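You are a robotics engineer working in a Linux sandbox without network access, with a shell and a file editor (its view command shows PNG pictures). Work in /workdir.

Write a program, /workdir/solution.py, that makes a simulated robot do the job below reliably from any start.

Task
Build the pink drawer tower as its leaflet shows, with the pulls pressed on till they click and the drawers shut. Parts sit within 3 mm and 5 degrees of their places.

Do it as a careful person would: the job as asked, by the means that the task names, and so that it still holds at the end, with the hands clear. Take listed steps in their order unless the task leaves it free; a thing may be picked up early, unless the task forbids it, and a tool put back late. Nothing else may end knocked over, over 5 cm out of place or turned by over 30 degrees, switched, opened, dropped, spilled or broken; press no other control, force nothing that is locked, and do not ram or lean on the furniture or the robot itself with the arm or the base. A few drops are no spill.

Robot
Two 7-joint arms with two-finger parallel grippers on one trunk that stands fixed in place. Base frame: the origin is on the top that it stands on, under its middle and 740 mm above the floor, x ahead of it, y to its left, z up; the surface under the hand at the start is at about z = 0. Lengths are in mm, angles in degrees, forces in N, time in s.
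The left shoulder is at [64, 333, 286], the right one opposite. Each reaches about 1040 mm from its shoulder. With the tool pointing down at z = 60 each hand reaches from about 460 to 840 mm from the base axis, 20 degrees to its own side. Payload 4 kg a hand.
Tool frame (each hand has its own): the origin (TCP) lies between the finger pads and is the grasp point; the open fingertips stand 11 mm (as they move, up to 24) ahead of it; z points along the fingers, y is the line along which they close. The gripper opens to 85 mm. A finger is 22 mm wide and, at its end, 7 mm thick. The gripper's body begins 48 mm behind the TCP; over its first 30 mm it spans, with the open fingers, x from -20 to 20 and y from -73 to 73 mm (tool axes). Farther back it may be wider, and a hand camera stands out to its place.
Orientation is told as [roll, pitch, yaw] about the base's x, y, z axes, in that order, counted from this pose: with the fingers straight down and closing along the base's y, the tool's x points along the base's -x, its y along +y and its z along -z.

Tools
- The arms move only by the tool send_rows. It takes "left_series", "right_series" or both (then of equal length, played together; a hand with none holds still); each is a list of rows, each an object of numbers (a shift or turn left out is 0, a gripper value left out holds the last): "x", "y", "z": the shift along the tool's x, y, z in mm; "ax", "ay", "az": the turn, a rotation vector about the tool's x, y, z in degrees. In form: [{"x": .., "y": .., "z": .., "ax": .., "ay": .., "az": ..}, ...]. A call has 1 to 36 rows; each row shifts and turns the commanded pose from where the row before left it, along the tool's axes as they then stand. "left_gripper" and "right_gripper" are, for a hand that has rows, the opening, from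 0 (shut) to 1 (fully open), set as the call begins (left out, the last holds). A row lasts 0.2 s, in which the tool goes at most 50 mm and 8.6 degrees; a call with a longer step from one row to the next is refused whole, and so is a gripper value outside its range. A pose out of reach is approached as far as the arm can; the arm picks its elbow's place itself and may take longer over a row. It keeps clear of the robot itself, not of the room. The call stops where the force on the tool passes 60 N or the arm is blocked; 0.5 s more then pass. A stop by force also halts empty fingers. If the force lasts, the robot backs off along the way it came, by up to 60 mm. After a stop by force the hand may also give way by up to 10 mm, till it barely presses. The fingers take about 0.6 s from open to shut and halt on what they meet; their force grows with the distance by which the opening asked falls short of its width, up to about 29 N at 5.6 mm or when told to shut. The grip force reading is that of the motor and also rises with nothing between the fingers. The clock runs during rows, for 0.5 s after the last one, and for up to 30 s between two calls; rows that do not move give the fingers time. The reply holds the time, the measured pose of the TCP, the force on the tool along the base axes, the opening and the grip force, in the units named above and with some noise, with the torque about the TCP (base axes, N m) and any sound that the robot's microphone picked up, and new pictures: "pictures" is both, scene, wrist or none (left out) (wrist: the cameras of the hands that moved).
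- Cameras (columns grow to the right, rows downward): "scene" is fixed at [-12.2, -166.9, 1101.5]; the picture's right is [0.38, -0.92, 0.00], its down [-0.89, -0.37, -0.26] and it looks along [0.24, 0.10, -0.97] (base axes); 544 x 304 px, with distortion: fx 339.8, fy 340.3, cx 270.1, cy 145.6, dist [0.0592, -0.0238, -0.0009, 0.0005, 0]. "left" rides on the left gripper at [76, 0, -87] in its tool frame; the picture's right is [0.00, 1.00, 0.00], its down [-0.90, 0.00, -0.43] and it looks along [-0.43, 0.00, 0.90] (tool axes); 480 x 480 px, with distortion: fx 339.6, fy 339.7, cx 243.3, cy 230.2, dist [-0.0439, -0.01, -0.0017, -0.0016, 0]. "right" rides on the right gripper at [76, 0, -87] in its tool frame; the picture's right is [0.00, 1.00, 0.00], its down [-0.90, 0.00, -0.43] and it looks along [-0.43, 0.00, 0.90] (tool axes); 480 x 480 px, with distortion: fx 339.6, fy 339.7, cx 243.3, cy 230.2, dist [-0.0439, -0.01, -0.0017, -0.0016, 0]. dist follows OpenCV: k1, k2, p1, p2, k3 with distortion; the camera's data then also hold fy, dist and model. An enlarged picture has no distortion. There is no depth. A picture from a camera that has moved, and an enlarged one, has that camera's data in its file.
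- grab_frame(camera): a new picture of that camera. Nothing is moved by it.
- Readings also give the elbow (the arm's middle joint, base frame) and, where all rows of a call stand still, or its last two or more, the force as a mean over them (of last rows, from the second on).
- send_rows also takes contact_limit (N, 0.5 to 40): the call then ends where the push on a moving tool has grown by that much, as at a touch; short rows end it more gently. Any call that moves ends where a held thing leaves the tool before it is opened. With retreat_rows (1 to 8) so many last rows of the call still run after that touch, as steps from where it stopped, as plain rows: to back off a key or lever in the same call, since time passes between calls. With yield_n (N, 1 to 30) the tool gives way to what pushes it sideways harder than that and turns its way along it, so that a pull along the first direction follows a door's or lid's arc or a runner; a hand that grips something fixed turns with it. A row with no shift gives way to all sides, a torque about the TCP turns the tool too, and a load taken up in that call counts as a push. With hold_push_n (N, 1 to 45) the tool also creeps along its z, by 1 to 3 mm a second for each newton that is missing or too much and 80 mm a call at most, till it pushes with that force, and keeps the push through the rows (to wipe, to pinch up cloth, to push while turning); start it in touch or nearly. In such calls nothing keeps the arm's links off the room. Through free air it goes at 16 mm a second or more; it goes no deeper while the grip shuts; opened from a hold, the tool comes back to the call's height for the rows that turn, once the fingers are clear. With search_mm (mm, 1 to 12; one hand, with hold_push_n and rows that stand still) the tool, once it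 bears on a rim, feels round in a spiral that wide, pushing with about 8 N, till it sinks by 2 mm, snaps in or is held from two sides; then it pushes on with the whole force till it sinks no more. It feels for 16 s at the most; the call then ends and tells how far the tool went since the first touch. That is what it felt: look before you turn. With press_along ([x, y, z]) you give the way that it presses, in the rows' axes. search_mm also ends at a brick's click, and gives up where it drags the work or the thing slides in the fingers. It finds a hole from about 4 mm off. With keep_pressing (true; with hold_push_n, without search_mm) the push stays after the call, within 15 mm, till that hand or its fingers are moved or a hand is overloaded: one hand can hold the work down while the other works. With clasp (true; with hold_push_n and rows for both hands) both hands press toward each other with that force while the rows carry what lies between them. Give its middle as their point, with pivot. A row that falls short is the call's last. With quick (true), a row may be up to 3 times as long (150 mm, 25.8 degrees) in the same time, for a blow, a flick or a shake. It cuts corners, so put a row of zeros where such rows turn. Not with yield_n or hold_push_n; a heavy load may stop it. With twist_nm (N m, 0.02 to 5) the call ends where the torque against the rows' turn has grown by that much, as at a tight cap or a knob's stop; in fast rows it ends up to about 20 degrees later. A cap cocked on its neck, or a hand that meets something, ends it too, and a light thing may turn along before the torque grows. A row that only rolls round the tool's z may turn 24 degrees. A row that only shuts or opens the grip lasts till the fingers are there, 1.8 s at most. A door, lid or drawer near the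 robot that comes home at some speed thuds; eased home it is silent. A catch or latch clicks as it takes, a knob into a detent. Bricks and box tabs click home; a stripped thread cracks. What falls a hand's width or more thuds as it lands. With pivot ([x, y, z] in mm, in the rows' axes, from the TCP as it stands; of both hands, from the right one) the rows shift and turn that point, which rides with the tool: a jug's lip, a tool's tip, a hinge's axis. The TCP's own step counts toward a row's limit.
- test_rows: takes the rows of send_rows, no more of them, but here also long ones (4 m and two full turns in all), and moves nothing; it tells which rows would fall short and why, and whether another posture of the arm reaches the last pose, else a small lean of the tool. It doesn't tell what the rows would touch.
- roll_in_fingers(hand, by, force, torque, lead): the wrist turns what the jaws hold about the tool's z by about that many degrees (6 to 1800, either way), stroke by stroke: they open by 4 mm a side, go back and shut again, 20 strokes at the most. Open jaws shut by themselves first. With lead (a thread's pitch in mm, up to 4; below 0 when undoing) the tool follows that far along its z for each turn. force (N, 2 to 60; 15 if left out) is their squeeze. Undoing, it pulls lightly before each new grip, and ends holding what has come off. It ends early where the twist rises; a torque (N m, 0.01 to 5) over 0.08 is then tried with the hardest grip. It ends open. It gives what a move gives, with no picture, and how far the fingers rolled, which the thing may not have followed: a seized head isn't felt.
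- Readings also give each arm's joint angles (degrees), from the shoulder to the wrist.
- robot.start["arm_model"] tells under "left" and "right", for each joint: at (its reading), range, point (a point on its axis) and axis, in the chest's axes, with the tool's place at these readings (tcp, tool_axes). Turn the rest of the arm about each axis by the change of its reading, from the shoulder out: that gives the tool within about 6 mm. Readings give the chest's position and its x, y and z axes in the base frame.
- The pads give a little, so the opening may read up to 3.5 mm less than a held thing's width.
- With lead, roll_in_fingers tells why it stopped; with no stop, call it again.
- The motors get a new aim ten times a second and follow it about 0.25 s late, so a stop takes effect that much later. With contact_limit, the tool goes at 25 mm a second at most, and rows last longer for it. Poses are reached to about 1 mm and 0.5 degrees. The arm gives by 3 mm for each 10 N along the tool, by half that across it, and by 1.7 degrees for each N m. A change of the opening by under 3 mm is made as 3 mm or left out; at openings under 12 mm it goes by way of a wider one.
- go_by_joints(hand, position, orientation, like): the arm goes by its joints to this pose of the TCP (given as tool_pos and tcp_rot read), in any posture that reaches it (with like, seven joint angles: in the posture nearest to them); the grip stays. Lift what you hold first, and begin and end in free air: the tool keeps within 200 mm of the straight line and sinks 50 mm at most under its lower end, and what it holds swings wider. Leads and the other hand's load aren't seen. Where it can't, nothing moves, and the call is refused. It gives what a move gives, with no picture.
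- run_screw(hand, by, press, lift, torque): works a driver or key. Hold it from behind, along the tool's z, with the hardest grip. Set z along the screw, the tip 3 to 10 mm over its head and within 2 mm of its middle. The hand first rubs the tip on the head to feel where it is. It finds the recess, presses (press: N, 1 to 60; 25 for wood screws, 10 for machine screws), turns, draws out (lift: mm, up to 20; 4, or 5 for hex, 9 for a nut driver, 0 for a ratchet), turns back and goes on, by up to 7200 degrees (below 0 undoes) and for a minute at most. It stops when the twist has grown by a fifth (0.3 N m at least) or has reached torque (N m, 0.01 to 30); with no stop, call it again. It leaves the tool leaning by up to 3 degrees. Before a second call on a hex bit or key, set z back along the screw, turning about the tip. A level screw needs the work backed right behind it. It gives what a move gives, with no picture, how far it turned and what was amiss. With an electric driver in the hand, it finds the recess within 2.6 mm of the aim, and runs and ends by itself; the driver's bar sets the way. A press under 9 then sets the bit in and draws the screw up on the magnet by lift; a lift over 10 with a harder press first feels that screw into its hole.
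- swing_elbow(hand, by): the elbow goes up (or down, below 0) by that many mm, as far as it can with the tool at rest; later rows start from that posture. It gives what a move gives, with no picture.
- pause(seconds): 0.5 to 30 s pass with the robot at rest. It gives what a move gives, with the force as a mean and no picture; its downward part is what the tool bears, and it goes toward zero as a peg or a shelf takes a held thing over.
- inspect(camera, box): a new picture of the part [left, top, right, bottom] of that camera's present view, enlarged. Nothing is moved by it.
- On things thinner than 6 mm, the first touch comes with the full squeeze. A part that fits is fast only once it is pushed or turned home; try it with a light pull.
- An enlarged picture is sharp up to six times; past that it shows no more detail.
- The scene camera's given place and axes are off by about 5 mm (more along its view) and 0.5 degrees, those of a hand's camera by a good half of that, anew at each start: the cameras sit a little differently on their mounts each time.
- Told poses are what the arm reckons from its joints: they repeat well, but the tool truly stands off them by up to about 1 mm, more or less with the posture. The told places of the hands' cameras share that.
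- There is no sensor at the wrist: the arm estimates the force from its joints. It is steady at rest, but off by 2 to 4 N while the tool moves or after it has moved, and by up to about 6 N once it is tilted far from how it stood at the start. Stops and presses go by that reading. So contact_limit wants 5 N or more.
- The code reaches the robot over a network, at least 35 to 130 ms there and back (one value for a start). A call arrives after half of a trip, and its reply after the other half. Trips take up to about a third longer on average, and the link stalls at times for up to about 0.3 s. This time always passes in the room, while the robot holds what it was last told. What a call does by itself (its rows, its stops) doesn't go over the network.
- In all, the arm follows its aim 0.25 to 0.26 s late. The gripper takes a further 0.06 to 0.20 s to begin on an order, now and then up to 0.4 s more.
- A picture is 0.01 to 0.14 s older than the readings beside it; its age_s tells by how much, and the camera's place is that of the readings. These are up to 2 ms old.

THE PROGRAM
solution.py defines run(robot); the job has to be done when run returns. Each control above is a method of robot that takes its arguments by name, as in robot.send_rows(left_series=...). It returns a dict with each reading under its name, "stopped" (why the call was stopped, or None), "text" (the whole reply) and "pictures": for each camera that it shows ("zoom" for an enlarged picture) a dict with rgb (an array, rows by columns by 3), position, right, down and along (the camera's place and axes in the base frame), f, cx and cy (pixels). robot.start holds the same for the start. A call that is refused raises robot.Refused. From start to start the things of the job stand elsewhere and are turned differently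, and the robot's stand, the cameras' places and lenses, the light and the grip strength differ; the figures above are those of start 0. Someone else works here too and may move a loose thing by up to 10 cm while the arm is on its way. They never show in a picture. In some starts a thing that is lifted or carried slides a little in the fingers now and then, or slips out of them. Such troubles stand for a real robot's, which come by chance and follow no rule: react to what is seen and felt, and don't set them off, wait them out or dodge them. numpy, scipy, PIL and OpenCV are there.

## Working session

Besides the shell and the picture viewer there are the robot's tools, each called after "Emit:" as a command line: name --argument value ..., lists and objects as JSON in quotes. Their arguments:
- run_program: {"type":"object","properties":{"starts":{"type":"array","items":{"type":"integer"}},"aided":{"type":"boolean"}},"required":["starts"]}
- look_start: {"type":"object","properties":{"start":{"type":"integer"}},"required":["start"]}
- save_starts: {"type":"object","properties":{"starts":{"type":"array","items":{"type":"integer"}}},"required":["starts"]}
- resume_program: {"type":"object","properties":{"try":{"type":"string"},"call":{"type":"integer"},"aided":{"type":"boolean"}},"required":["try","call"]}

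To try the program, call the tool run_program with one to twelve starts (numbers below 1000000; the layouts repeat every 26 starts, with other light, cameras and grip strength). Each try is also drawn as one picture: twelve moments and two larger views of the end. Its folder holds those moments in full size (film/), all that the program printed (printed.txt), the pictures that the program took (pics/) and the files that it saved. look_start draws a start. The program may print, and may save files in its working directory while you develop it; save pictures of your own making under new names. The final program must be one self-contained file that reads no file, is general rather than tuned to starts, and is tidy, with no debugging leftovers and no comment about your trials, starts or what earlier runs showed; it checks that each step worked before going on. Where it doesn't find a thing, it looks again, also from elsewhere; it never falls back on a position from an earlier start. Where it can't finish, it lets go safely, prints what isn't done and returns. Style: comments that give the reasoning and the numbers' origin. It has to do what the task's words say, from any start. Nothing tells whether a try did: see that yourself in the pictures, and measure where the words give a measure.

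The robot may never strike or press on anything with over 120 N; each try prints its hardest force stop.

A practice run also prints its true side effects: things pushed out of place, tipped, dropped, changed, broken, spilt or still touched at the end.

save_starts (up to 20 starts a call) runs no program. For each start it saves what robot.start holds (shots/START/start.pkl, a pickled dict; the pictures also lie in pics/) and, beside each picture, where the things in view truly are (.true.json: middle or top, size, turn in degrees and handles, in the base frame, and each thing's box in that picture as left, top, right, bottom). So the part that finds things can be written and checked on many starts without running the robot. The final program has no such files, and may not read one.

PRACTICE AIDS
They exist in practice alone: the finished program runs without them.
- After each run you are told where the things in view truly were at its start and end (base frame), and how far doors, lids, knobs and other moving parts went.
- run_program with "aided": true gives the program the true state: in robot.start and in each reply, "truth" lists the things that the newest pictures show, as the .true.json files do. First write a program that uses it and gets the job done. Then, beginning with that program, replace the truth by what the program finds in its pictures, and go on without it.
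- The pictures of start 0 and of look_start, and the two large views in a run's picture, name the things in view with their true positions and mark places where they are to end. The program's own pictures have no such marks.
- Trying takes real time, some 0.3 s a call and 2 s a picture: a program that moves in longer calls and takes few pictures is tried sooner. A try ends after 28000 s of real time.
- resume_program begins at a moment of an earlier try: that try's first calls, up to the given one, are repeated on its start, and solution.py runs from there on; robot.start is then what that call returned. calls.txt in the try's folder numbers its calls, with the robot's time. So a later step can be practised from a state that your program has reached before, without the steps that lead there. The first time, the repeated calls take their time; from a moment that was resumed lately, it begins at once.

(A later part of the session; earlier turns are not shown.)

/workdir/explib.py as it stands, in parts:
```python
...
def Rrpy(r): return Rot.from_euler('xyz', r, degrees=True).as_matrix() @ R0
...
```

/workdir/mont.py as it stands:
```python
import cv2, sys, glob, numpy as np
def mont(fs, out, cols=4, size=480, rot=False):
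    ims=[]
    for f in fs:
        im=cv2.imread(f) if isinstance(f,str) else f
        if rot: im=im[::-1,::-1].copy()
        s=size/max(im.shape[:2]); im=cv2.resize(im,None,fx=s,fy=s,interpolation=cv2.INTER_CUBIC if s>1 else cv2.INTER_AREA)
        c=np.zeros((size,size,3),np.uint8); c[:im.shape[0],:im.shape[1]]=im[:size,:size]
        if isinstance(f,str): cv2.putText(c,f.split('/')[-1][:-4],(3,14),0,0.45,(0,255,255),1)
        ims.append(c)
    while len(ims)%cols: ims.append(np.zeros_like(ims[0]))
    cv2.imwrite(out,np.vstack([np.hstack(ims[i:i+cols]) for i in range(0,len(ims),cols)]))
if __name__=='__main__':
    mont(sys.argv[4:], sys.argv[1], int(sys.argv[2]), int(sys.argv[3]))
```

View /workdir/tmp/a.png

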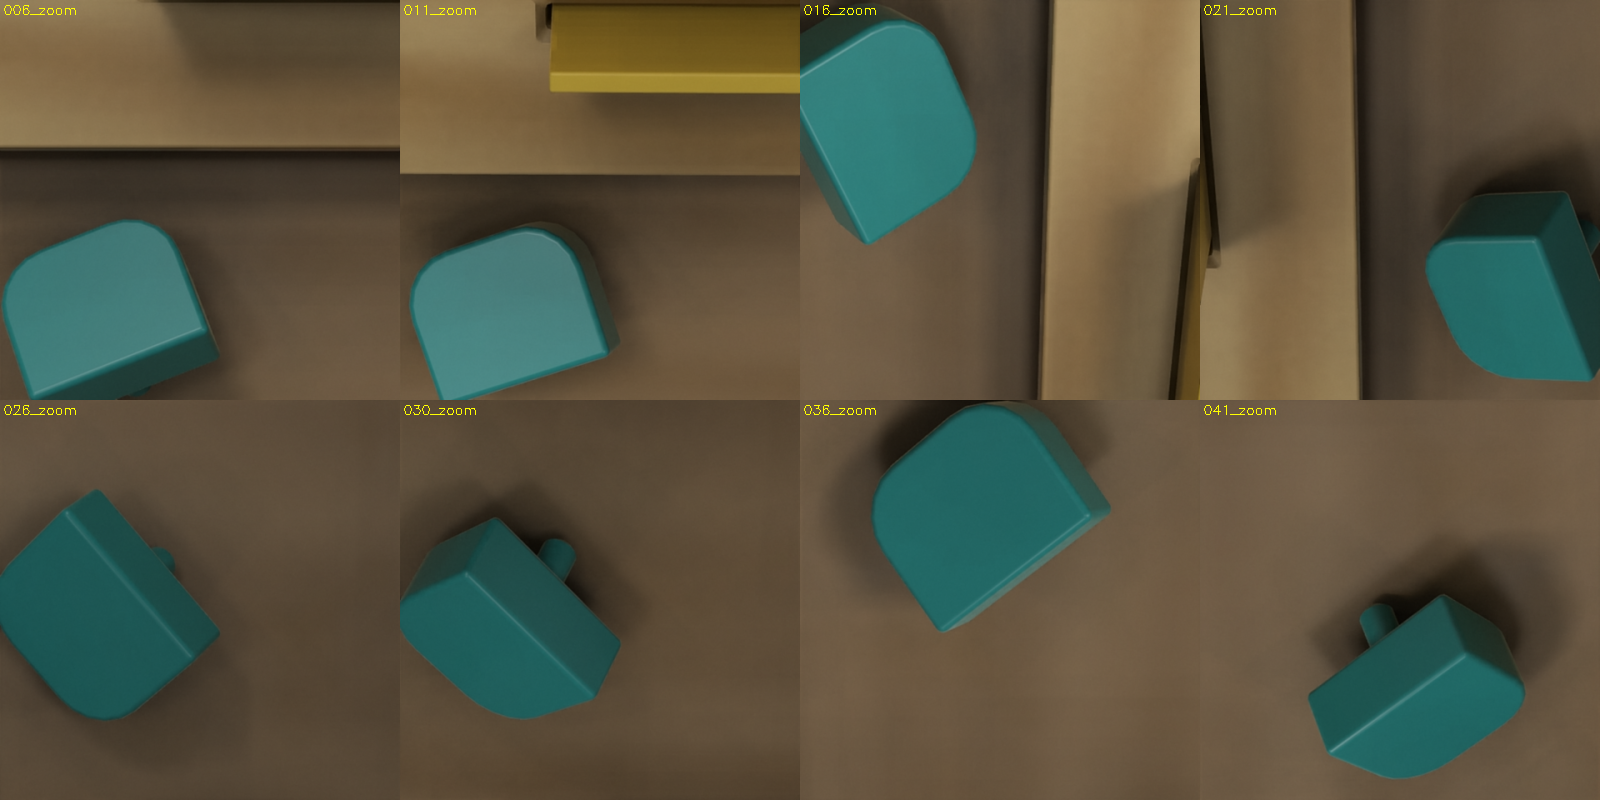

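View /workdir/tmp/b.png

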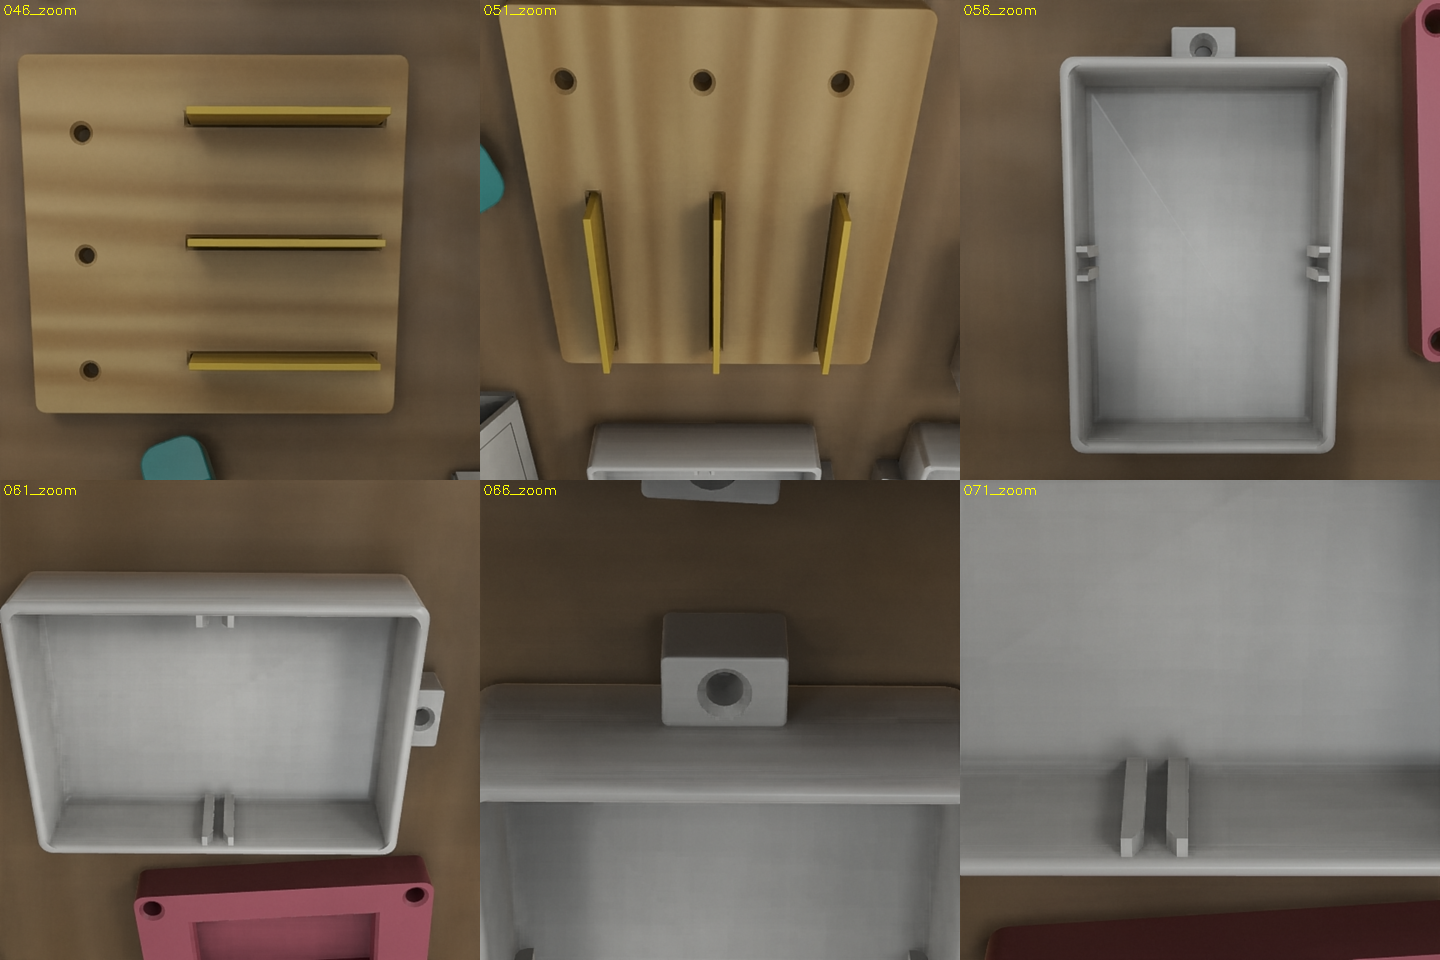

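View /workdir/tmp/c.png

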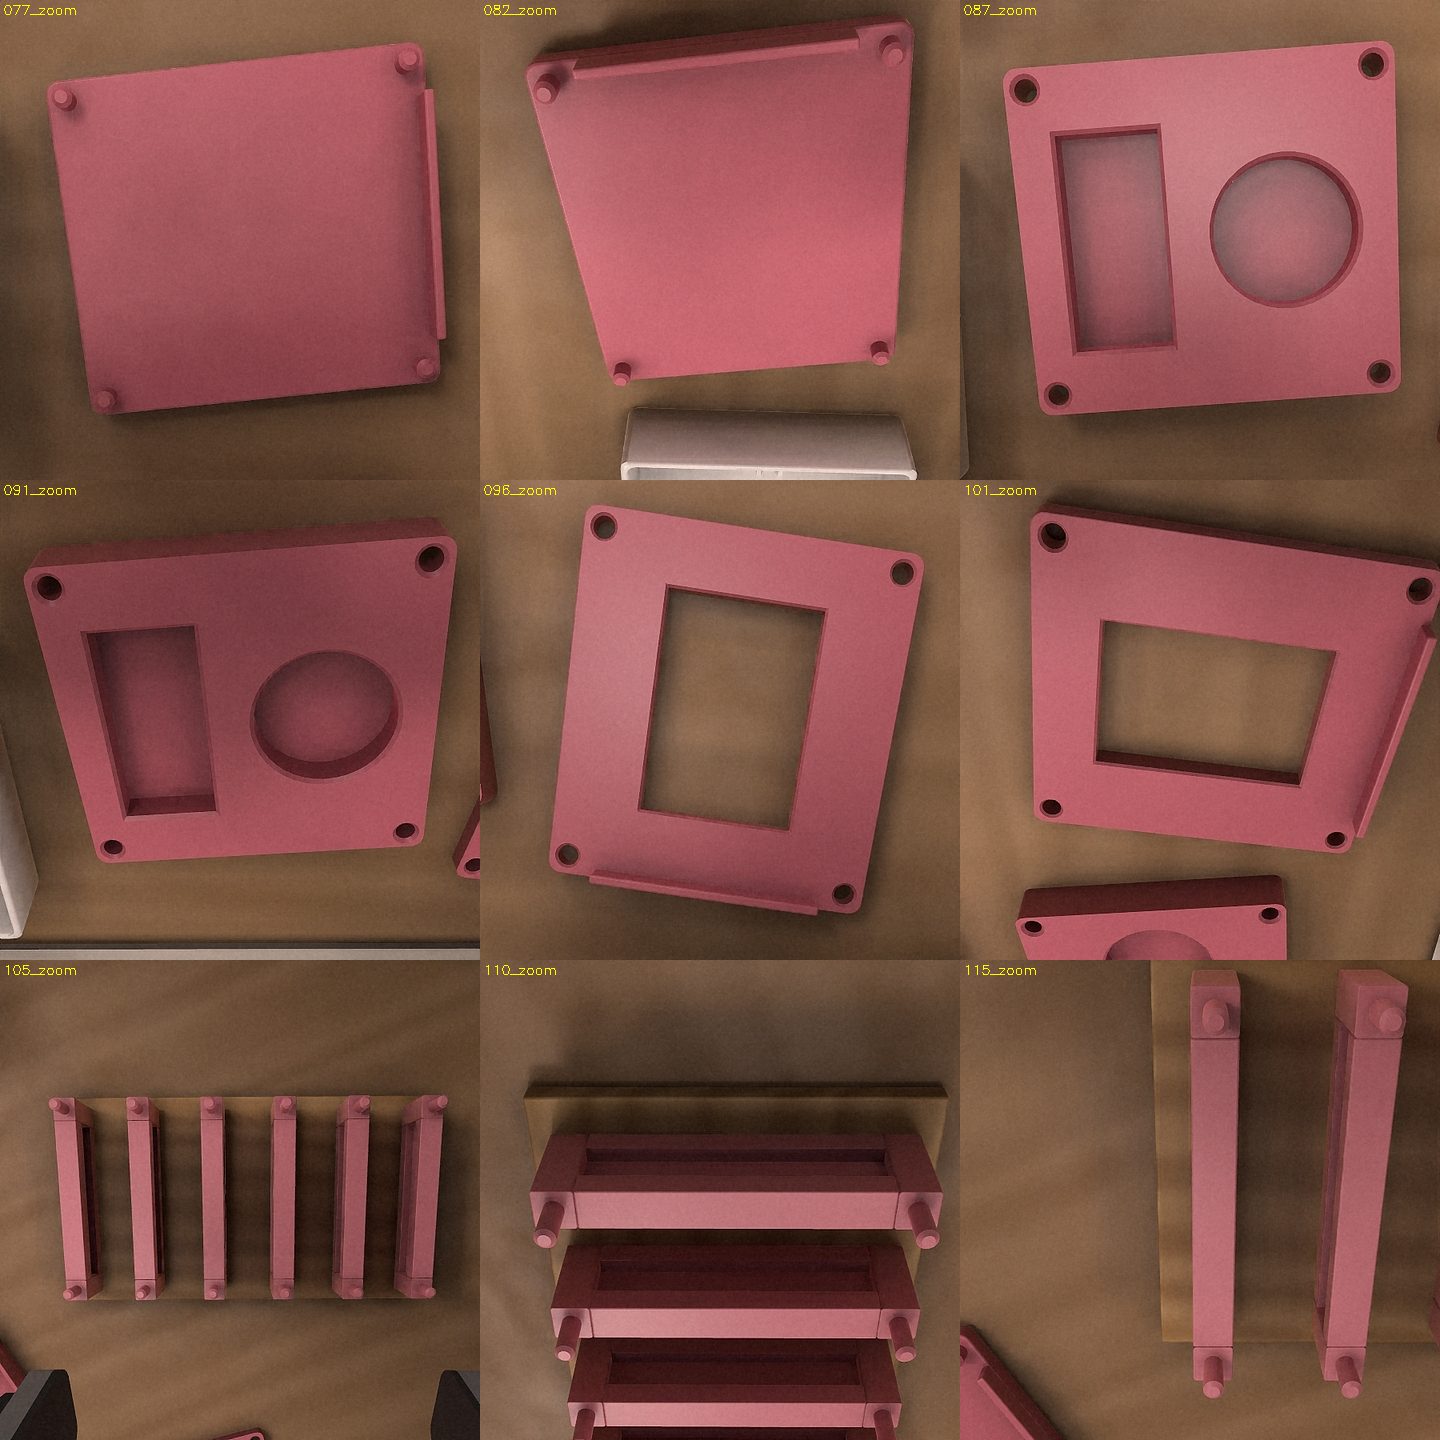

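```bash
cd /workdir
cat >> explib.py << 'EOF'
def pose(r, h):
    T = np.eye(4); T[:3,:3] = Rrpy(r[h+'_tcp_rot']); T[:3,3] = r[h+'_tool_pos']; return T
def mk(p, e):
    T = np.eye(4); T[:3,:3] = Rrpy(e); T[:3,3] = p; return T
def rows_to(A, B, mm=45, deg=8):
    rv = Rot.from_matrix(A[:3,:3].T @ B[:3,:3]).as_rotvec()
    n = int(max(1, np.ceil(np.linalg.norm(B[:3,3]-A[:3,3])/mm), np.ceil(np.degrees(np.linalg.norm(rv))/deg)))
    out = []; R = A[:3,:3]; dR = Rot.from_rotvec(rv/n).as_matrix()
    for i in range(n):
        d = R.T @ (B[:3,3]-A[:3,3]) / n; a = np.degrees(rv/n)
        out.append(dict(x=float(d[0]), y=float(d[1]), z=float(d[2]), ax=float(a[0]), ay=float(a[1]), az=float(a[2]))); R = R @ dR
    return out
class B:
    def __init__(s, robot): s.robot = robot; s.r = robot.start
    def go(s, h, p, e, mm=45, **kw):
        rows = rows_to(pose(s.r, h), mk(p, e), mm)
        t0 = s.r['t']
        for i in range(0, len(rows), 36):
            s.r = s.robot.send_rows(**{h+'_series': rows[i:i+36]}, **kw)
        s.show(h, f'go {p} {e} rows {len(rows)} dt {s.r["t"]-t0:.1f}')
    def show(s, h, m):
        r = s.r
        print(m, '|', r[h+'_tool_pos'], r[h+'_tcp_rot'], 'q', r[h+'_joint angles'], 'el', r[h+'_elbow'], 'F', r[h+'_force'], 'w', r[h+'_gripper_width'], r['stopped'])
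    def still(s, h, n=2, **kw):
        s.r = s.robot.send_rows(**{h+'_series': [{}]*n}, **kw); s.show(h, f'still {kw}')
EOF
cat explib.py > solution.py; cat >> solution.py << 'EOF'
def run(robot):
    b = B(robot)
    b.go('right', [420,-450,300], [0,0,0])
    b.go('left', [400,250,300], [0,0,0]); b.still('left'); b.still('left', 5)
    b.go('left', [400,250,300], [0,0,90])
    b.go('left', [400,250,300], [0,0,0])
    b.go('left', [400,250,300], [0,0,-90])
    b.go('left', [400,250,300], [0,0,-180])
    b.go('left', [400,250,300], [0,0,-90])
    b.go('left', [400,250,300], [0,0,0])
    b.go('left', [220,0,200], [0,0,0])
    b.go('left', [200,-150,200], [0,0,0])
    b.go('left', [160,-150,100], [0,0,0])
    for w in (1, .8, .6, .45, .3, .15, 0):
        b.still('left', 3, left_gripper=w)
        b.go('left', [150,-150,32], [0,0,0])
        b.go('left', [150,-150,0], [0,0,0], mm=2, contact_limit=5); 
        print(b.r['text'].split('chest')[1][-200:])
        b.still('left', 3)
        b.go('left', [150,-150,45], [0,0,0])
    b.go('left', [250,0,200], [0,0,0])
    b.go('left', [330,50,200], [0,0,0])
    # look at the left gripper with the right camera
    b.go('right', [330,-250,300], [0,0,90])
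    b.go('right', [330,-250,260], [0,-55,90])
    for yaw in (0, 90):
        b.go('left', [330,50,200], [0,0,yaw])
        for w in (1, .45, 0):
            b.still('left', 3, left_gripper=w)
            robot.inspect(camera='right', box=[110,50,370,310])
            robot.grab_frame(camera='left')
    robot.grab_frame(camera='right')
    robot.grab_frame(camera='scene')
    for t in ([200,-410,20],):
        b.go('right', [330,-250,300], [0,0,90])
        b.go('right', [400,-350,250], [0,0,170])
        robot.grab_frame(camera='right')
EOF
```

```text
(no output)
```

Emit:
run_program --starts '[21]'

```text
start 21: the program ran to its end; ended at 101 s after 77 calls; force stops 0; side effects: none; picture: runs/006_start21/film.png
truly, at the start (base frame, mm): tower base middle [296.0, -73.0, 9.0], turned 6.0 degrees; side wall middle [222.0, 79.0, 33.0], turned -114.0 degrees; side wall middle [238.0, 116.0, 33.0], turned -114.0 degrees; tower drawer middle [313.0, -194.0, 15.0], turned 87.0 degrees; drawer divider middle [411.0, -324.0, 17.0], turned -90.0 degrees; tower shelf middle [455.0, 58.0, 9.0], turned -98.0 degrees; side wall middle [254.0, 153.0, 33.0], turned -114.0 degrees; side wall middle [270.0, 189.0, 33.0], turned -114.0 degrees; tower drawer middle [289.0, -305.0, 15.0], turned -90.0 degrees; drawer divider middle [455.0, -324.0, 17.0], turned -90.0 degrees; tower shelf middle [496.0, 310.0, 9.0], turned 138.0 degrees; side wall middle [287.0, 226.0, 33.0], turned -114.0 degrees; side wall middle [303.0, 262.0, 33.0], turned -114.0 degrees; tower drawer middle [454.0, -195.0, 15.0], turned -90.0 degrees; drawer divider middle [499.0, -324.0, 17.0], turned -90.0 degrees; tower top middle [435.0, -77.0, 8.0], turned 4.0 degrees
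truly, at the end (base frame, mm): tower base middle [296.0, -73.0, 9.0], turned 6.0 degrees; side wall middle [222.0, 79.0, 33.0], turned -114.0 degrees; side wall middle [238.0, 116.0, 33.0], turned -114.0 degrees; tower drawer middle [313.0, -194.0, 15.0], turned 87.0 degrees; drawer divider middle [411.0, -324.0, 17.0], turned -90.0 degrees; tower shelf middle [455.0, 58.0, 9.0], turned -98.0 degrees; side wall middle [254.0, 153.0, 33.0], turned -114.0 degrees; side wall middle [270.0, 189.0, 33.0], turned -114.0 degrees; tower drawer middle [289.0, -305.0, 15.0], turned -90.0 degrees; drawer divider middle [455.0, -324.0, 17.0], turned -90.0 degrees; tower shelf middle [496.0, 310.0, 9.0], turned 138.0 degrees; side wall middle [287.0, 226.0, 33.0], turned -114.0 degrees; side wall middle [303.0, 262.0, 33.0], turned -114.0 degrees; tower drawer middle [454.0, -195.0, 15.0], turned -90.0 degrees; drawer divider middle [499.0, -324.0, 17.0], turned -90.0 degrees; tower top middle [435.0, -77.0, 8.0], turned 4.0 degrees
 [249.6, -0.9, 199.7] [0.0, 0.1, -0.2] q [21.5, 26.2, -53.4, 106.4, 24.0, 59.7, 95.6] el [231.0, 271.0, 666.0] F [-1.3, -0.7, -0.7] w 0.0 None
go [330, 50, 200] [0, 0, 0] rows 3 dt 1.3 | [331.0, 50.3, 200.6] [0.1, 0.3, -0.1] q [7.9, 27.4, -53.4, 104.7, 24.7, 60.8, 109.4] el [248.0, 311.9, 662.1] F [-2.0, 0.5, -2.2] w 0.0 None
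go [330, -250, 300] [0, 0, 90] rows 12 dt 3.0 | [329.6, -249.2, 299.2] [0.1, 0.2, 90.3] q [34.2, -2.8, 16.8, 110.8, 1.0, 72.1, -107.3] el [47.0, -345.1, 706.0] F [1.7, -0.5, -0.8] w 85.3 None
go [330, -250, 260] [0, -55, 90] rows 7 dt 2.2 | [331.2, -250.9, 260.3] [0.0, -55.1, 89.8] q [-3.3, 20.1, 37.8, 125.4, -47.9, 89.4, -22.2] el [207.9, -345.0, 680.0] F [0.0, -2.4, -0.3] w 85.3 None
go [330, 50, 200] [0, 0, 0] rows 1 dt 0.8 | [330.2, 50.0, 199.6] [0.0, -0.3, 0.3] q [8.3, 27.0, -53.1, 105.3, 25.0, 60.1, 108.5] el [246.1, 311.3, 663.0] F [-1.4, 0.4, -1.6] w 0.0 None
still {'left_gripper': 1} | [330.2, 49.7, 199.7] [0.0, -0.3, 0.3] q [8.3, 27.0, -53.1, 105.3, 25.0, 60.1, 108.5] el [246.1, 311.3, 663.0] F [-0.6, -0.1, -1.9] w 84.8 None
still {'left_gripper': 0.45} | [330.2, 49.7, 199.7] [0.0, -0.3, 0.3] q [8.3, 27.0, -53.1, 105.3, 25.0, 60.1, 108.5] el [246.1, 311.3, 663.0] F [-0.7, -0.2, -1.8] w 38.1 None
still {'left_gripper': 0} | [330.2, 49.7, 199.6] [0.0, -0.3, 0.3] q [8.3, 27.0, -53.1, 105.3, 25.0, 60.1, 108.4] el [246.1, 311.3, 663.0] F [-0.7, -0.2, -1.9] w 0.0 None
go [330, 50, 200] [0, 0, 90] rows 12 dt 3.2 | [330.0, 49.0, 199.2] [0.4, 0.0, 90.0] q [23.1, 21.1, -30.1, 105.2, 12.1, 57.1, 31.9] el [198.9, 277.0, 679.1] F [-1.3, 0.3, -0.8] w 0.0 None
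still {'left_gripper': 1} | [330.0, 49.1, 199.2] [0.4, 0.0, 89.9] q [23.1, 21.1, -30.1, 105.2, 12.1, 57.1, 31.9] el [198.9, 277.0, 679.1] F [-1.3, 0.3, -0.9] w 85.3 None
still {'left_gripper': 0.45} | [330.0, 49.1, 199.2] [0.4, 0.0, 89.9] q [23.1, 21.1, -30.1, 105.2, 12.1, 57.1, 31.9] el [198.9, 277.0, 679.1] F [-1.3, 0.3, -0.8] w 38.3 None
still {'left_gripper': 0} | [330.0, 49.1, 199.2] [0.4, 0.0, 89.9] q [23.1, 21.1, -30.1, 105.2, 12.1, 57.1, 31.9] el [198.9, 277.0, 679.1] F [-1.3, 0.3, -0.8] w 0.0 None
go [330, -250, 300] [0, 0, 90] rows 7 dt 2.6 | [329.9, -250.5, 300.8] [-0.1, -0.3, 89.6] q [29.3, -3.0, 12.7, 110.7, 0.5, 72.1, -107.1] el [44.8, -345.1, 706.1] F [1.8, 0.4, -0.5] w 85.3 None
go [400, -350, 250] [0, 0, 170] rows 11 dt 2.7 | [399.8, -349.4, 249.6] [0.3, 0.0, 170.2] q [8.8, 8.1, 13.8, 109.1, -1.9, 63.0, -4.0] el [121.1, -326.0, 702.2] F [1.0, -1.0, -0.6] w 85.3 None
```

```bash
cd /workdir; R=$(ls -d runs/* | tail -1); echo $R; grep -v '^$' $R/printed.txt | cut -c1-230 | grep -v "^go \[150, -150, \(45\|32\)" | grep -v position; ls $R/pics | grep png | tr '\n' ' '
```

```text
runs/006_start21
go [420, -450, 300] [0, 0, 0] rows 3 dt 1.2 | [419.4, -449.7, 300.0] [-0.2, -0.3, 0.0] q [14.6, 11.5, 40.7, 97.4, -7.8, 73.6, -152.3] el [146.9, -314.1, 696.9] F [-0.7, 0.1, -0.1] w 85.3 None
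go [400, 250, 300] [0, 0, 0] rows 7 dt 2.0 | [399.4, 250.9, 300.0] [-0.3, 0.0, 0.1] q [24.3, 6.4, 13.2, 101.2, -1.8, 72.5, 169.2] el [106.1, 315.1, 703.9] F [-0.5, -0.4, -1.2] w 85.3 None
still {} | [399.1, 250.7, 299.5] [0.0, 0.0, 0.0] q [24.5, 6.4, 13.1, 101.3, -1.5, 72.5, 168.9] el [106.1, 315.1, 703.9] F [-0.5, -0.3, -1.0] w 85.3 None
still {} | [399.1, 250.6, 299.5] [0.0, 0.0, 0.0] q [24.5, 6.4, 13.1, 101.3, -1.5, 72.5, 168.9] el [106.1, 315.1, 703.9] F [-0.6, -0.2, -1.1] w 85.3 None
go [400, 250, 300] [0, 0, 90] rows 12 dt 3.0 | [401.2, 250.0, 299.9] [-0.1, -0.1, 90.0] q [33.0, 6.7, 22.6, 101.2, -2.5, 72.6, 80.2] el [105.9, 306.8, 703.0] F [-1.1, -0.2, -1.5] w 85.3 None
go [400, 250, 300] [0, 0, 0] rows 12 dt 3.0 | [399.9, 249.8, 299.3] [-0.1, -0.1, 0.0] q [24.4, 6.5, 12.9, 101.2, -1.6, 72.4, 168.8] el [107.0, 315.0, 703.9] F [-0.4, -0.3, -0.6] w 85.3 None
go [400, 250, 300] [0, 0, -90] rows 12 dt 2.3 | [399.6, 251.5, 300.3] [-0.1, -0.1, -19.4] q [-31.3, 11.9, -52.7, 99.6, 9.8, 73.3, 175.8] el [126.1, 379.0, 698.9] F [-0.6, -0.9, -1.1] w 85.3 stopped in row 4 (left hand): the arm wa
go [400, 250, 300] [0, 0, -180] rows 21 dt 0.8 | [398.7, 251.3, 300.4] [0.2, -0.3, -20.1] q [-31.8, 11.7, -53.5, 99.8, 10.0, 73.1, 176.2] el [124.0, 379.0, 699.0] F [-0.2, -0.3, -0.9] w 85.3 stopped in row 1 (left hand): the arm w
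go [400, 250, 300] [0, 0, -90] rows 9 dt 0.9 | [398.3, 250.0, 303.6] [1.0, -0.6, -21.2] q [-33.0, 11.6, -55.7, 99.7, 11.0, 73.4, 175.9] el [122.1, 380.0, 699.0] F [-0.7, 0.2, -0.9] w 85.3 stopped in row 1 (left hand): the arm was 
go [400, 250, 300] [0, 0, 0] rows 3 dt 1.2 | [399.9, 250.2, 299.8] [-0.3, -0.1, 0.1] q [-30.1, 11.6, -51.2, 99.6, 9.2, 73.1, 156.7] el [124.9, 376.9, 698.8] F [-1.0, -0.7, 0.4] w 85.3 None
go [220, 0, 200] [0, 0, 0] rows 8 dt 2.9 | [218.8, 0.9, 200.2] [0.2, 0.0, -0.2] q [25.1, 23.5, -52.5, 109.0, 21.9, 58.3, 93.1] el [211.1, 268.0, 673.8] F [-0.6, -1.2, -1.1] w 85.3 None
go [200, -150, 200] [0, 0, 0] rows 4 dt 2.2 | [201.2, -149.1, 198.2] [0.3, 0.0, 0.2] q [47.5, 39.1, -45.6, 83.6, 28.7, 69.7, 82.9] el [241.9, 142.0, 614.8] F [-1.0, -0.3, -1.6] w 85.3 None
go [160, -150, 100] [0, 0, 0] rows 3 dt 1.9 | [159.7, -151.3, 101.1] [-0.2, 0.2, 0.0] q [53.5, 44.9, -41.2, 93.2, 34.3, 55.0, 73.5] el [240.9, 97.8, 586.9] F [-0.6, 1.7, -0.6] w 85.3 None
still {'left_gripper': 1} | [159.9, -151.3, 101.1] [-0.2, 0.2, 0.0] q [53.5, 44.9, -41.2, 93.2, 34.4, 55.0, 73.5] el [240.9, 97.8, 586.9] F [-0.6, 1.7, -0.5] w 85.3 None
go [150, -150, 0] [0, 0, 0] rows 16 dt 3.0 | [150.4, -149.7, 11.0] [0.0, -0.2, -0.1] q [58.2, 52.5, -34.7, 97.0, 41.1, 43.8, 66.9] el [239.9, 50.9, 544.9] F [-1.1, -0.6, 0.5] w 85.3 stopped in row 12 (left hand): the force on the 
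still {} | [150.4, -149.9, 11.0] [-0.1, -0.2, -0.1] q [58.2, 52.5, -34.7, 97.0, 41.1, 43.8, 66.8] el [239.9, 50.9, 544.9] F [-1.0, -0.7, 0.2] w 85.3 None
still {'left_gripper': 0.8} | [149.1, -149.5, 44.0] [0.2, 0.3, -0.1] q [56.6, 49.7, -37.5, 96.0, 38.3, 48.1, 69.1] el [241.2, 67.9, 560.9] F [-0.6, 0.1, -0.1] w 68.3 None
go [150, -150, 0] [0, 0, 0] rows 17 dt 3.0 | [149.5, -150.8, 16.9] [0.0, -0.2, -0.1] q [58.0, 52.1, -35.3, 96.7, 40.6, 44.6, 67.2] el [240.0, 54.0, 547.0] F [0.5, -0.8, -0.3] w 68.3 stopped in row 12 (left hand): the force on the 
still {} | [149.6, -150.8, 16.9] [0.0, -0.2, -0.1] q [58.0, 52.1, -35.2, 96.7, 40.6, 44.7, 67.2] el [240.0, 54.0, 547.0] F [0.2, -0.8, -0.4] w 68.3 None
still {'left_gripper': 0.6} | [150.5, -149.7, 44.9] [0.2, 0.3, 0.5] q [56.5, 49.6, -37.5, 95.9, 38.1, 48.2, 68.9] el [240.9, 68.9, 561.0] F [1.4, -1.2, -1.1] w 51.3 None
go [150, -150, 0] [0, 0, 0] rows 16 dt 2.1 | [149.5, -150.7, 20.8] [-0.1, -0.2, -0.1] q [57.8, 51.7, -35.6, 96.7, 40.4, 45.1, 67.4] el [239.8, 55.9, 550.1] F [0.5, -1.3, 0.4] w 51.3 stopped in row 7 (left hand): the force on the t
still {} | [149.5, -150.7, 20.8] [-0.1, -0.2, 0.0] q [57.9, 51.7, -35.6, 96.7, 40.4, 45.0, 67.3] el [239.8, 55.9, 550.1] F [0.3, -1.2, 0.1] w 51.3 None
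still {'left_gripper': 0.45} | [150.3, -149.4, 44.8] [0.0, 0.2, -0.4] q [56.3, 49.6, -37.7, 96.1, 38.5, 48.0, 69.5] el [241.8, 69.2, 562.1] F [-0.7, -0.9, -0.9] w 38.3 None
go [150, -150, 0] [0, 0, 0] rows 16 dt 2.1 | [149.8, -150.4, 23.1] [-0.1, -0.2, 0.0] q [57.7, 51.4, -35.7, 96.8, 40.3, 45.1, 67.3] el [240.0, 57.0, 551.0] F [-0.9, -1.3, 0.6] w 38.3 stopped in row 8 (left hand): the force on the t
still {} | [150.3, -150.4, 23.1] [-0.2, -0.2, 0.1] q [57.7, 51.4, -35.6, 96.9, 40.3, 45.1, 67.2] el [240.0, 57.0, 551.0] F [-0.7, -1.6, 0.3] w 38.3 None
still {'left_gripper': 0.3} | [149.7, -149.1, 44.8] [0.0, 0.2, 0.1] q [56.5, 49.6, -37.6, 96.2, 38.4, 47.9, 69.0] el [240.8, 68.9, 562.0] F [-0.4, -0.7, -1.8] w 25.1 None
go [150, -150, 0] [0, 0, 0] rows 16 dt 1.9 | [150.6, -150.4, 24.0] [0.0, 0.2, 0.1] q [57.2, 51.6, -36.1, 96.5, 39.9, 45.6, 67.9] el [242.9, 58.0, 549.9] F [-0.3, -1.5, -0.1] w 25.1 stopped in row 6 (left hand): the force on the to
still {} | [150.8, -150.5, 24.0] [0.0, 0.2, 0.1] q [57.2, 51.6, -36.1, 96.5, 39.9, 45.6, 68.0] el [242.9, 58.0, 549.9] F [-0.2, -1.6, -0.3] w 25.1 None
still {'left_gripper': 0.15} | [149.0, -150.0, 45.1] [0.2, -0.5, -0.4] q [57.2, 49.5, -37.3, 96.1, 38.8, 48.3, 68.7] el [237.1, 66.9, 562.2] F [-0.4, -1.0, -2.0] w 12.4 None
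go [150, -150, 0] [0, 0, 0] rows 16 dt 1.8 | [150.2, -150.0, 24.5] [0.0, 0.2, 0.1] q [57.3, 51.5, -36.1, 96.6, 39.9, 45.5, 67.8] el [241.9, 59.2, 551.0] F [0.0, -0.4, -0.3] w 12.4 stopped in row 6 (left hand): the force on the too
still {} | [150.4, -150.1, 24.5] [-0.1, 0.2, 0.1] q [57.2, 51.4, -36.1, 96.6, 39.9, 45.5, 67.8] el [241.9, 59.2, 551.0] F [0.2, -0.4, -0.8] w 12.4 None
still {'left_gripper': 0} | [149.8, -150.3, 45.3] [0.0, -0.1, -0.1] q [56.8, 49.5, -37.4, 96.0, 38.6, 48.1, 68.8] el [239.0, 68.0, 561.9] F [-0.1, 0.1, -1.9] w 0.0 None
go [150, -150, 0] [0, 0, 0] rows 16 dt 1.9 | [150.4, -149.6, 24.1] [0.1, -0.1, -0.1] q [57.5, 51.4, -35.9, 96.7, 40.2, 45.6, 67.6] el [241.0, 58.2, 551.1] F [0.4, 0.6, -0.5] w 0.0 stopped in row 7 (left hand): the force on the too
still {} | [150.5, -149.7, 24.1] [0.0, -0.1, -0.1] q [57.5, 51.4, -35.9, 96.7, 40.2, 45.5, 67.6] el [241.0, 58.2, 551.1] F [0.4, 0.6, -1.2] w 0.0 None
go [250, 0, 200] [0, 0, 0] rows 6 dt 1.8 | [249.6, -0.9, 199.7] [0.0, 0.1, -0.2] q [21.5, 26.2, -53.4, 106.4, 24.0, 59.7, 95.6] el [231.0, 271.0, 666.0] F [-1.3, -0.7, -0.7] w 0.0 None
go [330, 50, 200] [0, 0, 0] rows 3 dt 1.3 | [331.0, 50.3, 200.6] [0.1, 0.3, -0.1] q [7.9, 27.4, -53.4, 104.7, 24.7, 60.8, 109.4] el [248.0, 311.9, 662.1] F [-2.0, 0.5, -2.2] w 0.0 None
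go [330, -250, 300] [0, 0, 90] rows 12 dt 3.0 | [329.6, -249.2, 299.2] [0.1, 0.2, 90.3] q [34.2, -2.8, 16.8, 110.8, 1.0, 72.1, -107.3] el [47.0, -345.1, 706.0] F [1.7, -0.5, -0.8] w 85.3 None
go [330, -250, 260] [0, -55, 90] rows 7 dt 2.2 | [331.2, -250.9, 260.3] [0.0, -55.1, 89.8] q [-3.3, 20.1, 37.8, 125.4, -47.9, 89.4, -22.2] el [207.9, -345.0, 680.0] F [0.0, -2.4, -0.3] w 85.3 None
go [330, 50, 200] [0, 0, 0] rows 1 dt 0.8 | [330.2, 50.0, 199.6] [0.0, -0.3, 0.3] q [8.3, 27.0, -53.1, 105.3, 25.0, 60.1, 108.5] el [246.1, 311.3, 663.0] F [-1.4, 0.4, -1.6] w 0.0 None
still {'left_gripper': 1} | [330.2, 49.7, 199.7] [0.0, -0.3, 0.3] q [8.3, 27.0, -53.1, 105.3, 25.0, 60.1, 108.5] el [246.1, 311.3, 663.0] F [-0.6, -0.1, -1.9] w 84.8 None
still {'left_gripper': 0.45} | [330.2, 49.7, 199.7] [0.0, -0.3, 0.3] q [8.3, 27.0, -53.1, 105.3, 25.0, 60.1, 108.5] el [246.1, 311.3, 663.0] F [-0.7, -0.2, -1.8] w 38.1 None
still {'left_gripper': 0} | [330.2, 49.7, 199.6] [0.0, -0.3, 0.3] q [8.3, 27.0, -53.1, 105.3, 25.0, 60.1, 108.4] el [246.1, 311.3, 663.0] F [-0.7, -0.2, -1.9] w 0.0 None
go [330, 50, 200] [0, 0, 90] rows 12 dt 3.2 | [330.0, 49.0, 199.2] [0.4, 0.0, 90.0] q [23.1, 21.1, -30.1, 105.2, 12.1, 57.1, 31.9] el [198.9, 277.0, 679.1] F [-1.3, 0.3, -0.8] w 0.0 None
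still {'left_gripper': 1} | [330.0, 49.1, 199.2] [0.4, 0.0, 89.9] q [23.1, 21.1, -30.1, 105.2, 12.1, 57.1, 31.9] el [198.9, 277.0, 679.1] F [-1.3, 0.3, -0.9] w 85.3 None
still {'left_gripper': 0.45} | [330.0, 49.1, 199.2] [0.4, 0.0, 89.9] q [23.1, 21.1, -30.1, 105.2, 12.1, 57.1, 31.9] el [198.9, 277.0, 679.1] F [-1.3, 0.3, -0.8] w 38.3 None
still {'left_gripper': 0} | [330.0, 49.1, 199.2] [0.4, 0.0, 89.9] q [23.1, 21.1, -30.1, 105.2, 12.1, 57.1, 31.9] el [198.9, 277.0, 679.1] F [-1.3, 0.3, -0.8] w 0.0 None
go [330, -250, 300] [0, 0, 90] rows 7 dt 2.6 | [329.9, -250.5, 300.8] [-0.1, -0.3, 89.6] q [29.3, -3.0, 12.7, 110.7, 0.5, 72.1, -107.1] el [44.8, -345.1, 706.1] F [1.8, 0.4, -0.5] w 85.3 None
go [400, -350, 250] [0, 0, 170] rows 11 dt 2.7 | [399.8, -349.4, 249.6] [0.3, 0.0, 170.2] q [8.8, 8.1, 13.8, 109.1, -1.9, 63.0, -4.0] el [121.1, -326.0, 702.2] F [1.0, -1.0, -0.6] w 85.3 None
000_left.png 000_right.png 000_scene.png 069_zoom.png 070_left.png 072_zoom.png 073_left.png 076_zoom.png 077_left.png 081_zoom.png 082_left.png 084_zoom.png 085_left.png 087_zoom.png 088_left.png 089_right.png 090_scene.png 093_right.png 
```

```bash
cd /workdir; P=runs/006_start21/pics; python3 mont.py tmp/a.png 3 480 $P/069_zoom.png $P/072_zoom.png $P/076_zoom.png $P/081_zoom.png $P/084_zoom.png $P/087_zoom.png $P/070_left.png $P/073_left.png $P/077_left.png
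```

```text
(no output)
```

View /workdir/tmp/a.png

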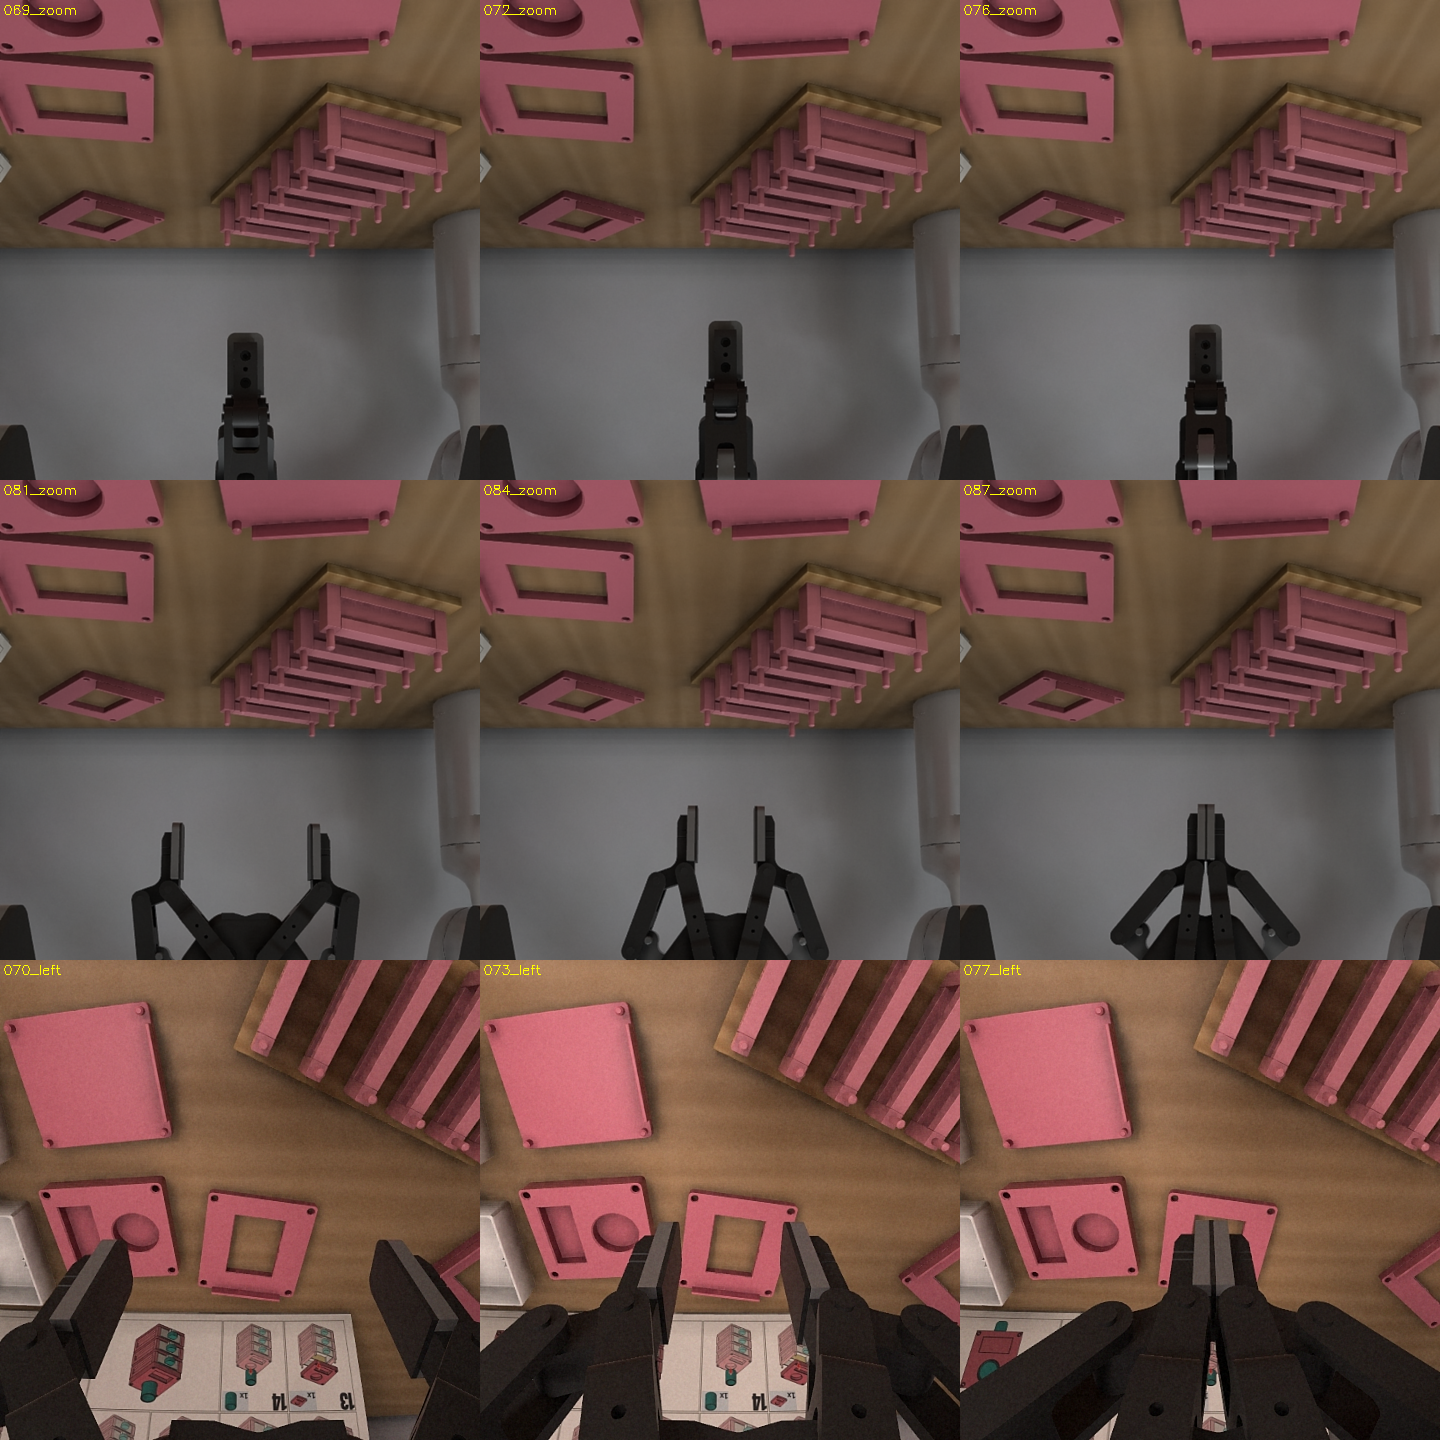

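```bash
cd /workdir; cat explib.py > solution.py; cat >> solution.py << 'EOF'
LOG = open('log.txt', 'w')
def log(*a): print(*a, file=LOG, flush=True)
def err(T, G):
    return np.r_[T[:3,3]-G[:3,3], np.degrees(Rot.from_matrix(T[:3,:3] @ G[:3,:3].T).as_rotvec())].round(2)
def run(robot):
    b = B(robot); b.show = lambda *a: None
    b.go('right', [420,-450,300], [0,0,0])
    h = 'left'
    rng = np.random.default_rng(0)
    for k in range(4):
        p = [300+rng.uniform(-50,50), -50+rng.uniform(-50,50), 150]; e = [0,0,rng.uniform(-40,90)]
        G = mk(p, e)
        b.go(h, p, e); log('first', err(pose(b.r,h), G))
        for i in range(4):
            b.go(h, p, e); log('   again', err(pose(b.r,h), G))
        for i in range(3):
            b.r = robot.send_rows(left_series=[dict(z=2.0)]*5); log('   down10', err(pose(b.r,h), G))
        b.go(h, p, e); log('   back', err(pose(b.r,h), G))
        for i in range(4):
            b.r = robot.send_rows(left_series=[dict(x=0.3)]); log('   x0.3', err(pose(b.r,h), G))
        b.r = robot.send_rows(left_series=[dict(z=2.0)]*5, contact_limit=8); log('   down10 cl', err(pose(b.r,h), G))
        b.r = robot.send_rows(left_series=[dict(z=0.0)]*3); log('   still', err(pose(b.r,h), G))
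    # how rows add up while pressing on the table
    b.go(h, [150,-150,150], [0,0,0]); b.go(h, [150,-150,35], [0,0,0], left_gripper=0)
    for i in range(9):
        b.r = robot.send_rows(left_series=[dict(z=1.0)]*2+[{}]*2); log('press', b.r['left_tool_pos'], b.r['left_force'], b.r['stopped'])
    for i in range(3):
        b.r = robot.send_rows(left_series=[dict(z=-1.0)]*2+[{}]*2); log('ease', b.r['left_tool_pos'], b.r['left_force'], b.r['stopped'])
    b.go(h, [150,-150,35], [0,0,0]); log('up', b.r['left_tool_pos'])
    b.go(h, [150,-150,10], [0,0,0], mm=2, contact_limit=20); log('cl20', b.r['left_tool_pos'], b.r['left_force'], b.r['stopped'])
    b.r = robot.send_rows(left_series=[dict(z=-2.0)]*5); log('up10', b.r['left_tool_pos'])
    b.r = robot.send_rows(left_series=[{}]*15, hold_push_n=15); log('push', b.r['left_tool_pos'], b.r['left_force'], b.r['stopped']); log([k for k in b.r]); log(b.r['text'][-300:])
    b.r = robot.send_rows(left_series=[dict(z=-2.0)]*5); log('up10', b.r['left_tool_pos'])
    b.r = robot.send_rows(left_series=[dict(z=-20.0)]*5)
    r = robot.test_rows(left_series=[dict(x=-500.0)]); log(r)
EOF
```

```text
(no output)
```

Emit:
run_program --starts '[21]'

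```text
start 21: the program ran to its end; ended at 102 s after 82 calls; force stops 0; side effects: none; picture: runs/007_start21/film.png
truly, at the start (base frame, mm): tower base middle [296.0, -73.0, 9.0], turned 6.0 degrees; side wall middle [222.0, 79.0, 33.0], turned -114.0 degrees; side wall middle [238.0, 116.0, 33.0], turned -114.0 degrees; tower drawer middle [313.0, -194.0, 15.0], turned 87.0 degrees; drawer divider middle [411.0, -324.0, 17.0], turned -90.0 degrees; tower shelf middle [455.0, 58.0, 9.0], turned -98.0 degrees; side wall middle [254.0, 153.0, 33.0], turned -114.0 degrees; side wall middle [270.0, 189.0, 33.0], turned -114.0 degrees; tower drawer middle [289.0, -305.0, 15.0], turned -90.0 degrees; drawer divider middle [455.0, -324.0, 17.0], turned -90.0 degrees; tower shelf middle [496.0, 310.0, 9.0], turned 138.0 degrees; side wall middle [287.0, 226.0, 33.0], turned -114.0 degrees; side wall middle [303.0, 262.0, 33.0], turned -114.0 degrees; tower drawer middle [454.0, -195.0, 15.0], turned -90.0 degrees; drawer divider middle [499.0, -324.0, 17.0], turned -90.0 degrees; tower top middle [435.0, -77.0, 8.0], turned 4.0 degrees
truly, at the end (base frame, mm): tower base middle [296.0, -73.0, 9.0], turned 6.0 degrees; side wall middle [222.0, 79.0, 33.0], turned -114.0 degrees; side wall middle [238.0, 116.0, 33.0], turned -114.0 degrees; tower drawer middle [313.0, -194.0, 15.0], turned 87.0 degrees; drawer divider middle [411.0, -324.0, 17.0], turned -90.0 degrees; tower shelf middle [455.0, 58.0, 9.0], turned -98.0 degrees; side wall middle [254.0, 153.0, 33.0], turned -114.0 degrees; side wall middle [270.0, 189.0, 33.0], turned -114.0 degrees; tower drawer middle [289.0, -305.0, 15.0], turned -90.0 degrees; drawer divider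 middle [455.0, -324.0, 17.0], turned -90.0 degrees; tower shelf middle [496.0, 310.0, 9.0], turned 138.0 degrees; side wall middle [287.0, 226.0, 33.0], turned -114.0 degrees; side wall middle [303.0, 262.0, 33.0], turned -114.0 degrees; tower drawer middle [454.0, -195.0, 15.0], turned -90.0 degrees; drawer divider middle [499.0, -324.0, 17.0], turned -90.0 degrees; tower top middle [435.0, -77.0, 8.0], turned 4.0 degrees
```

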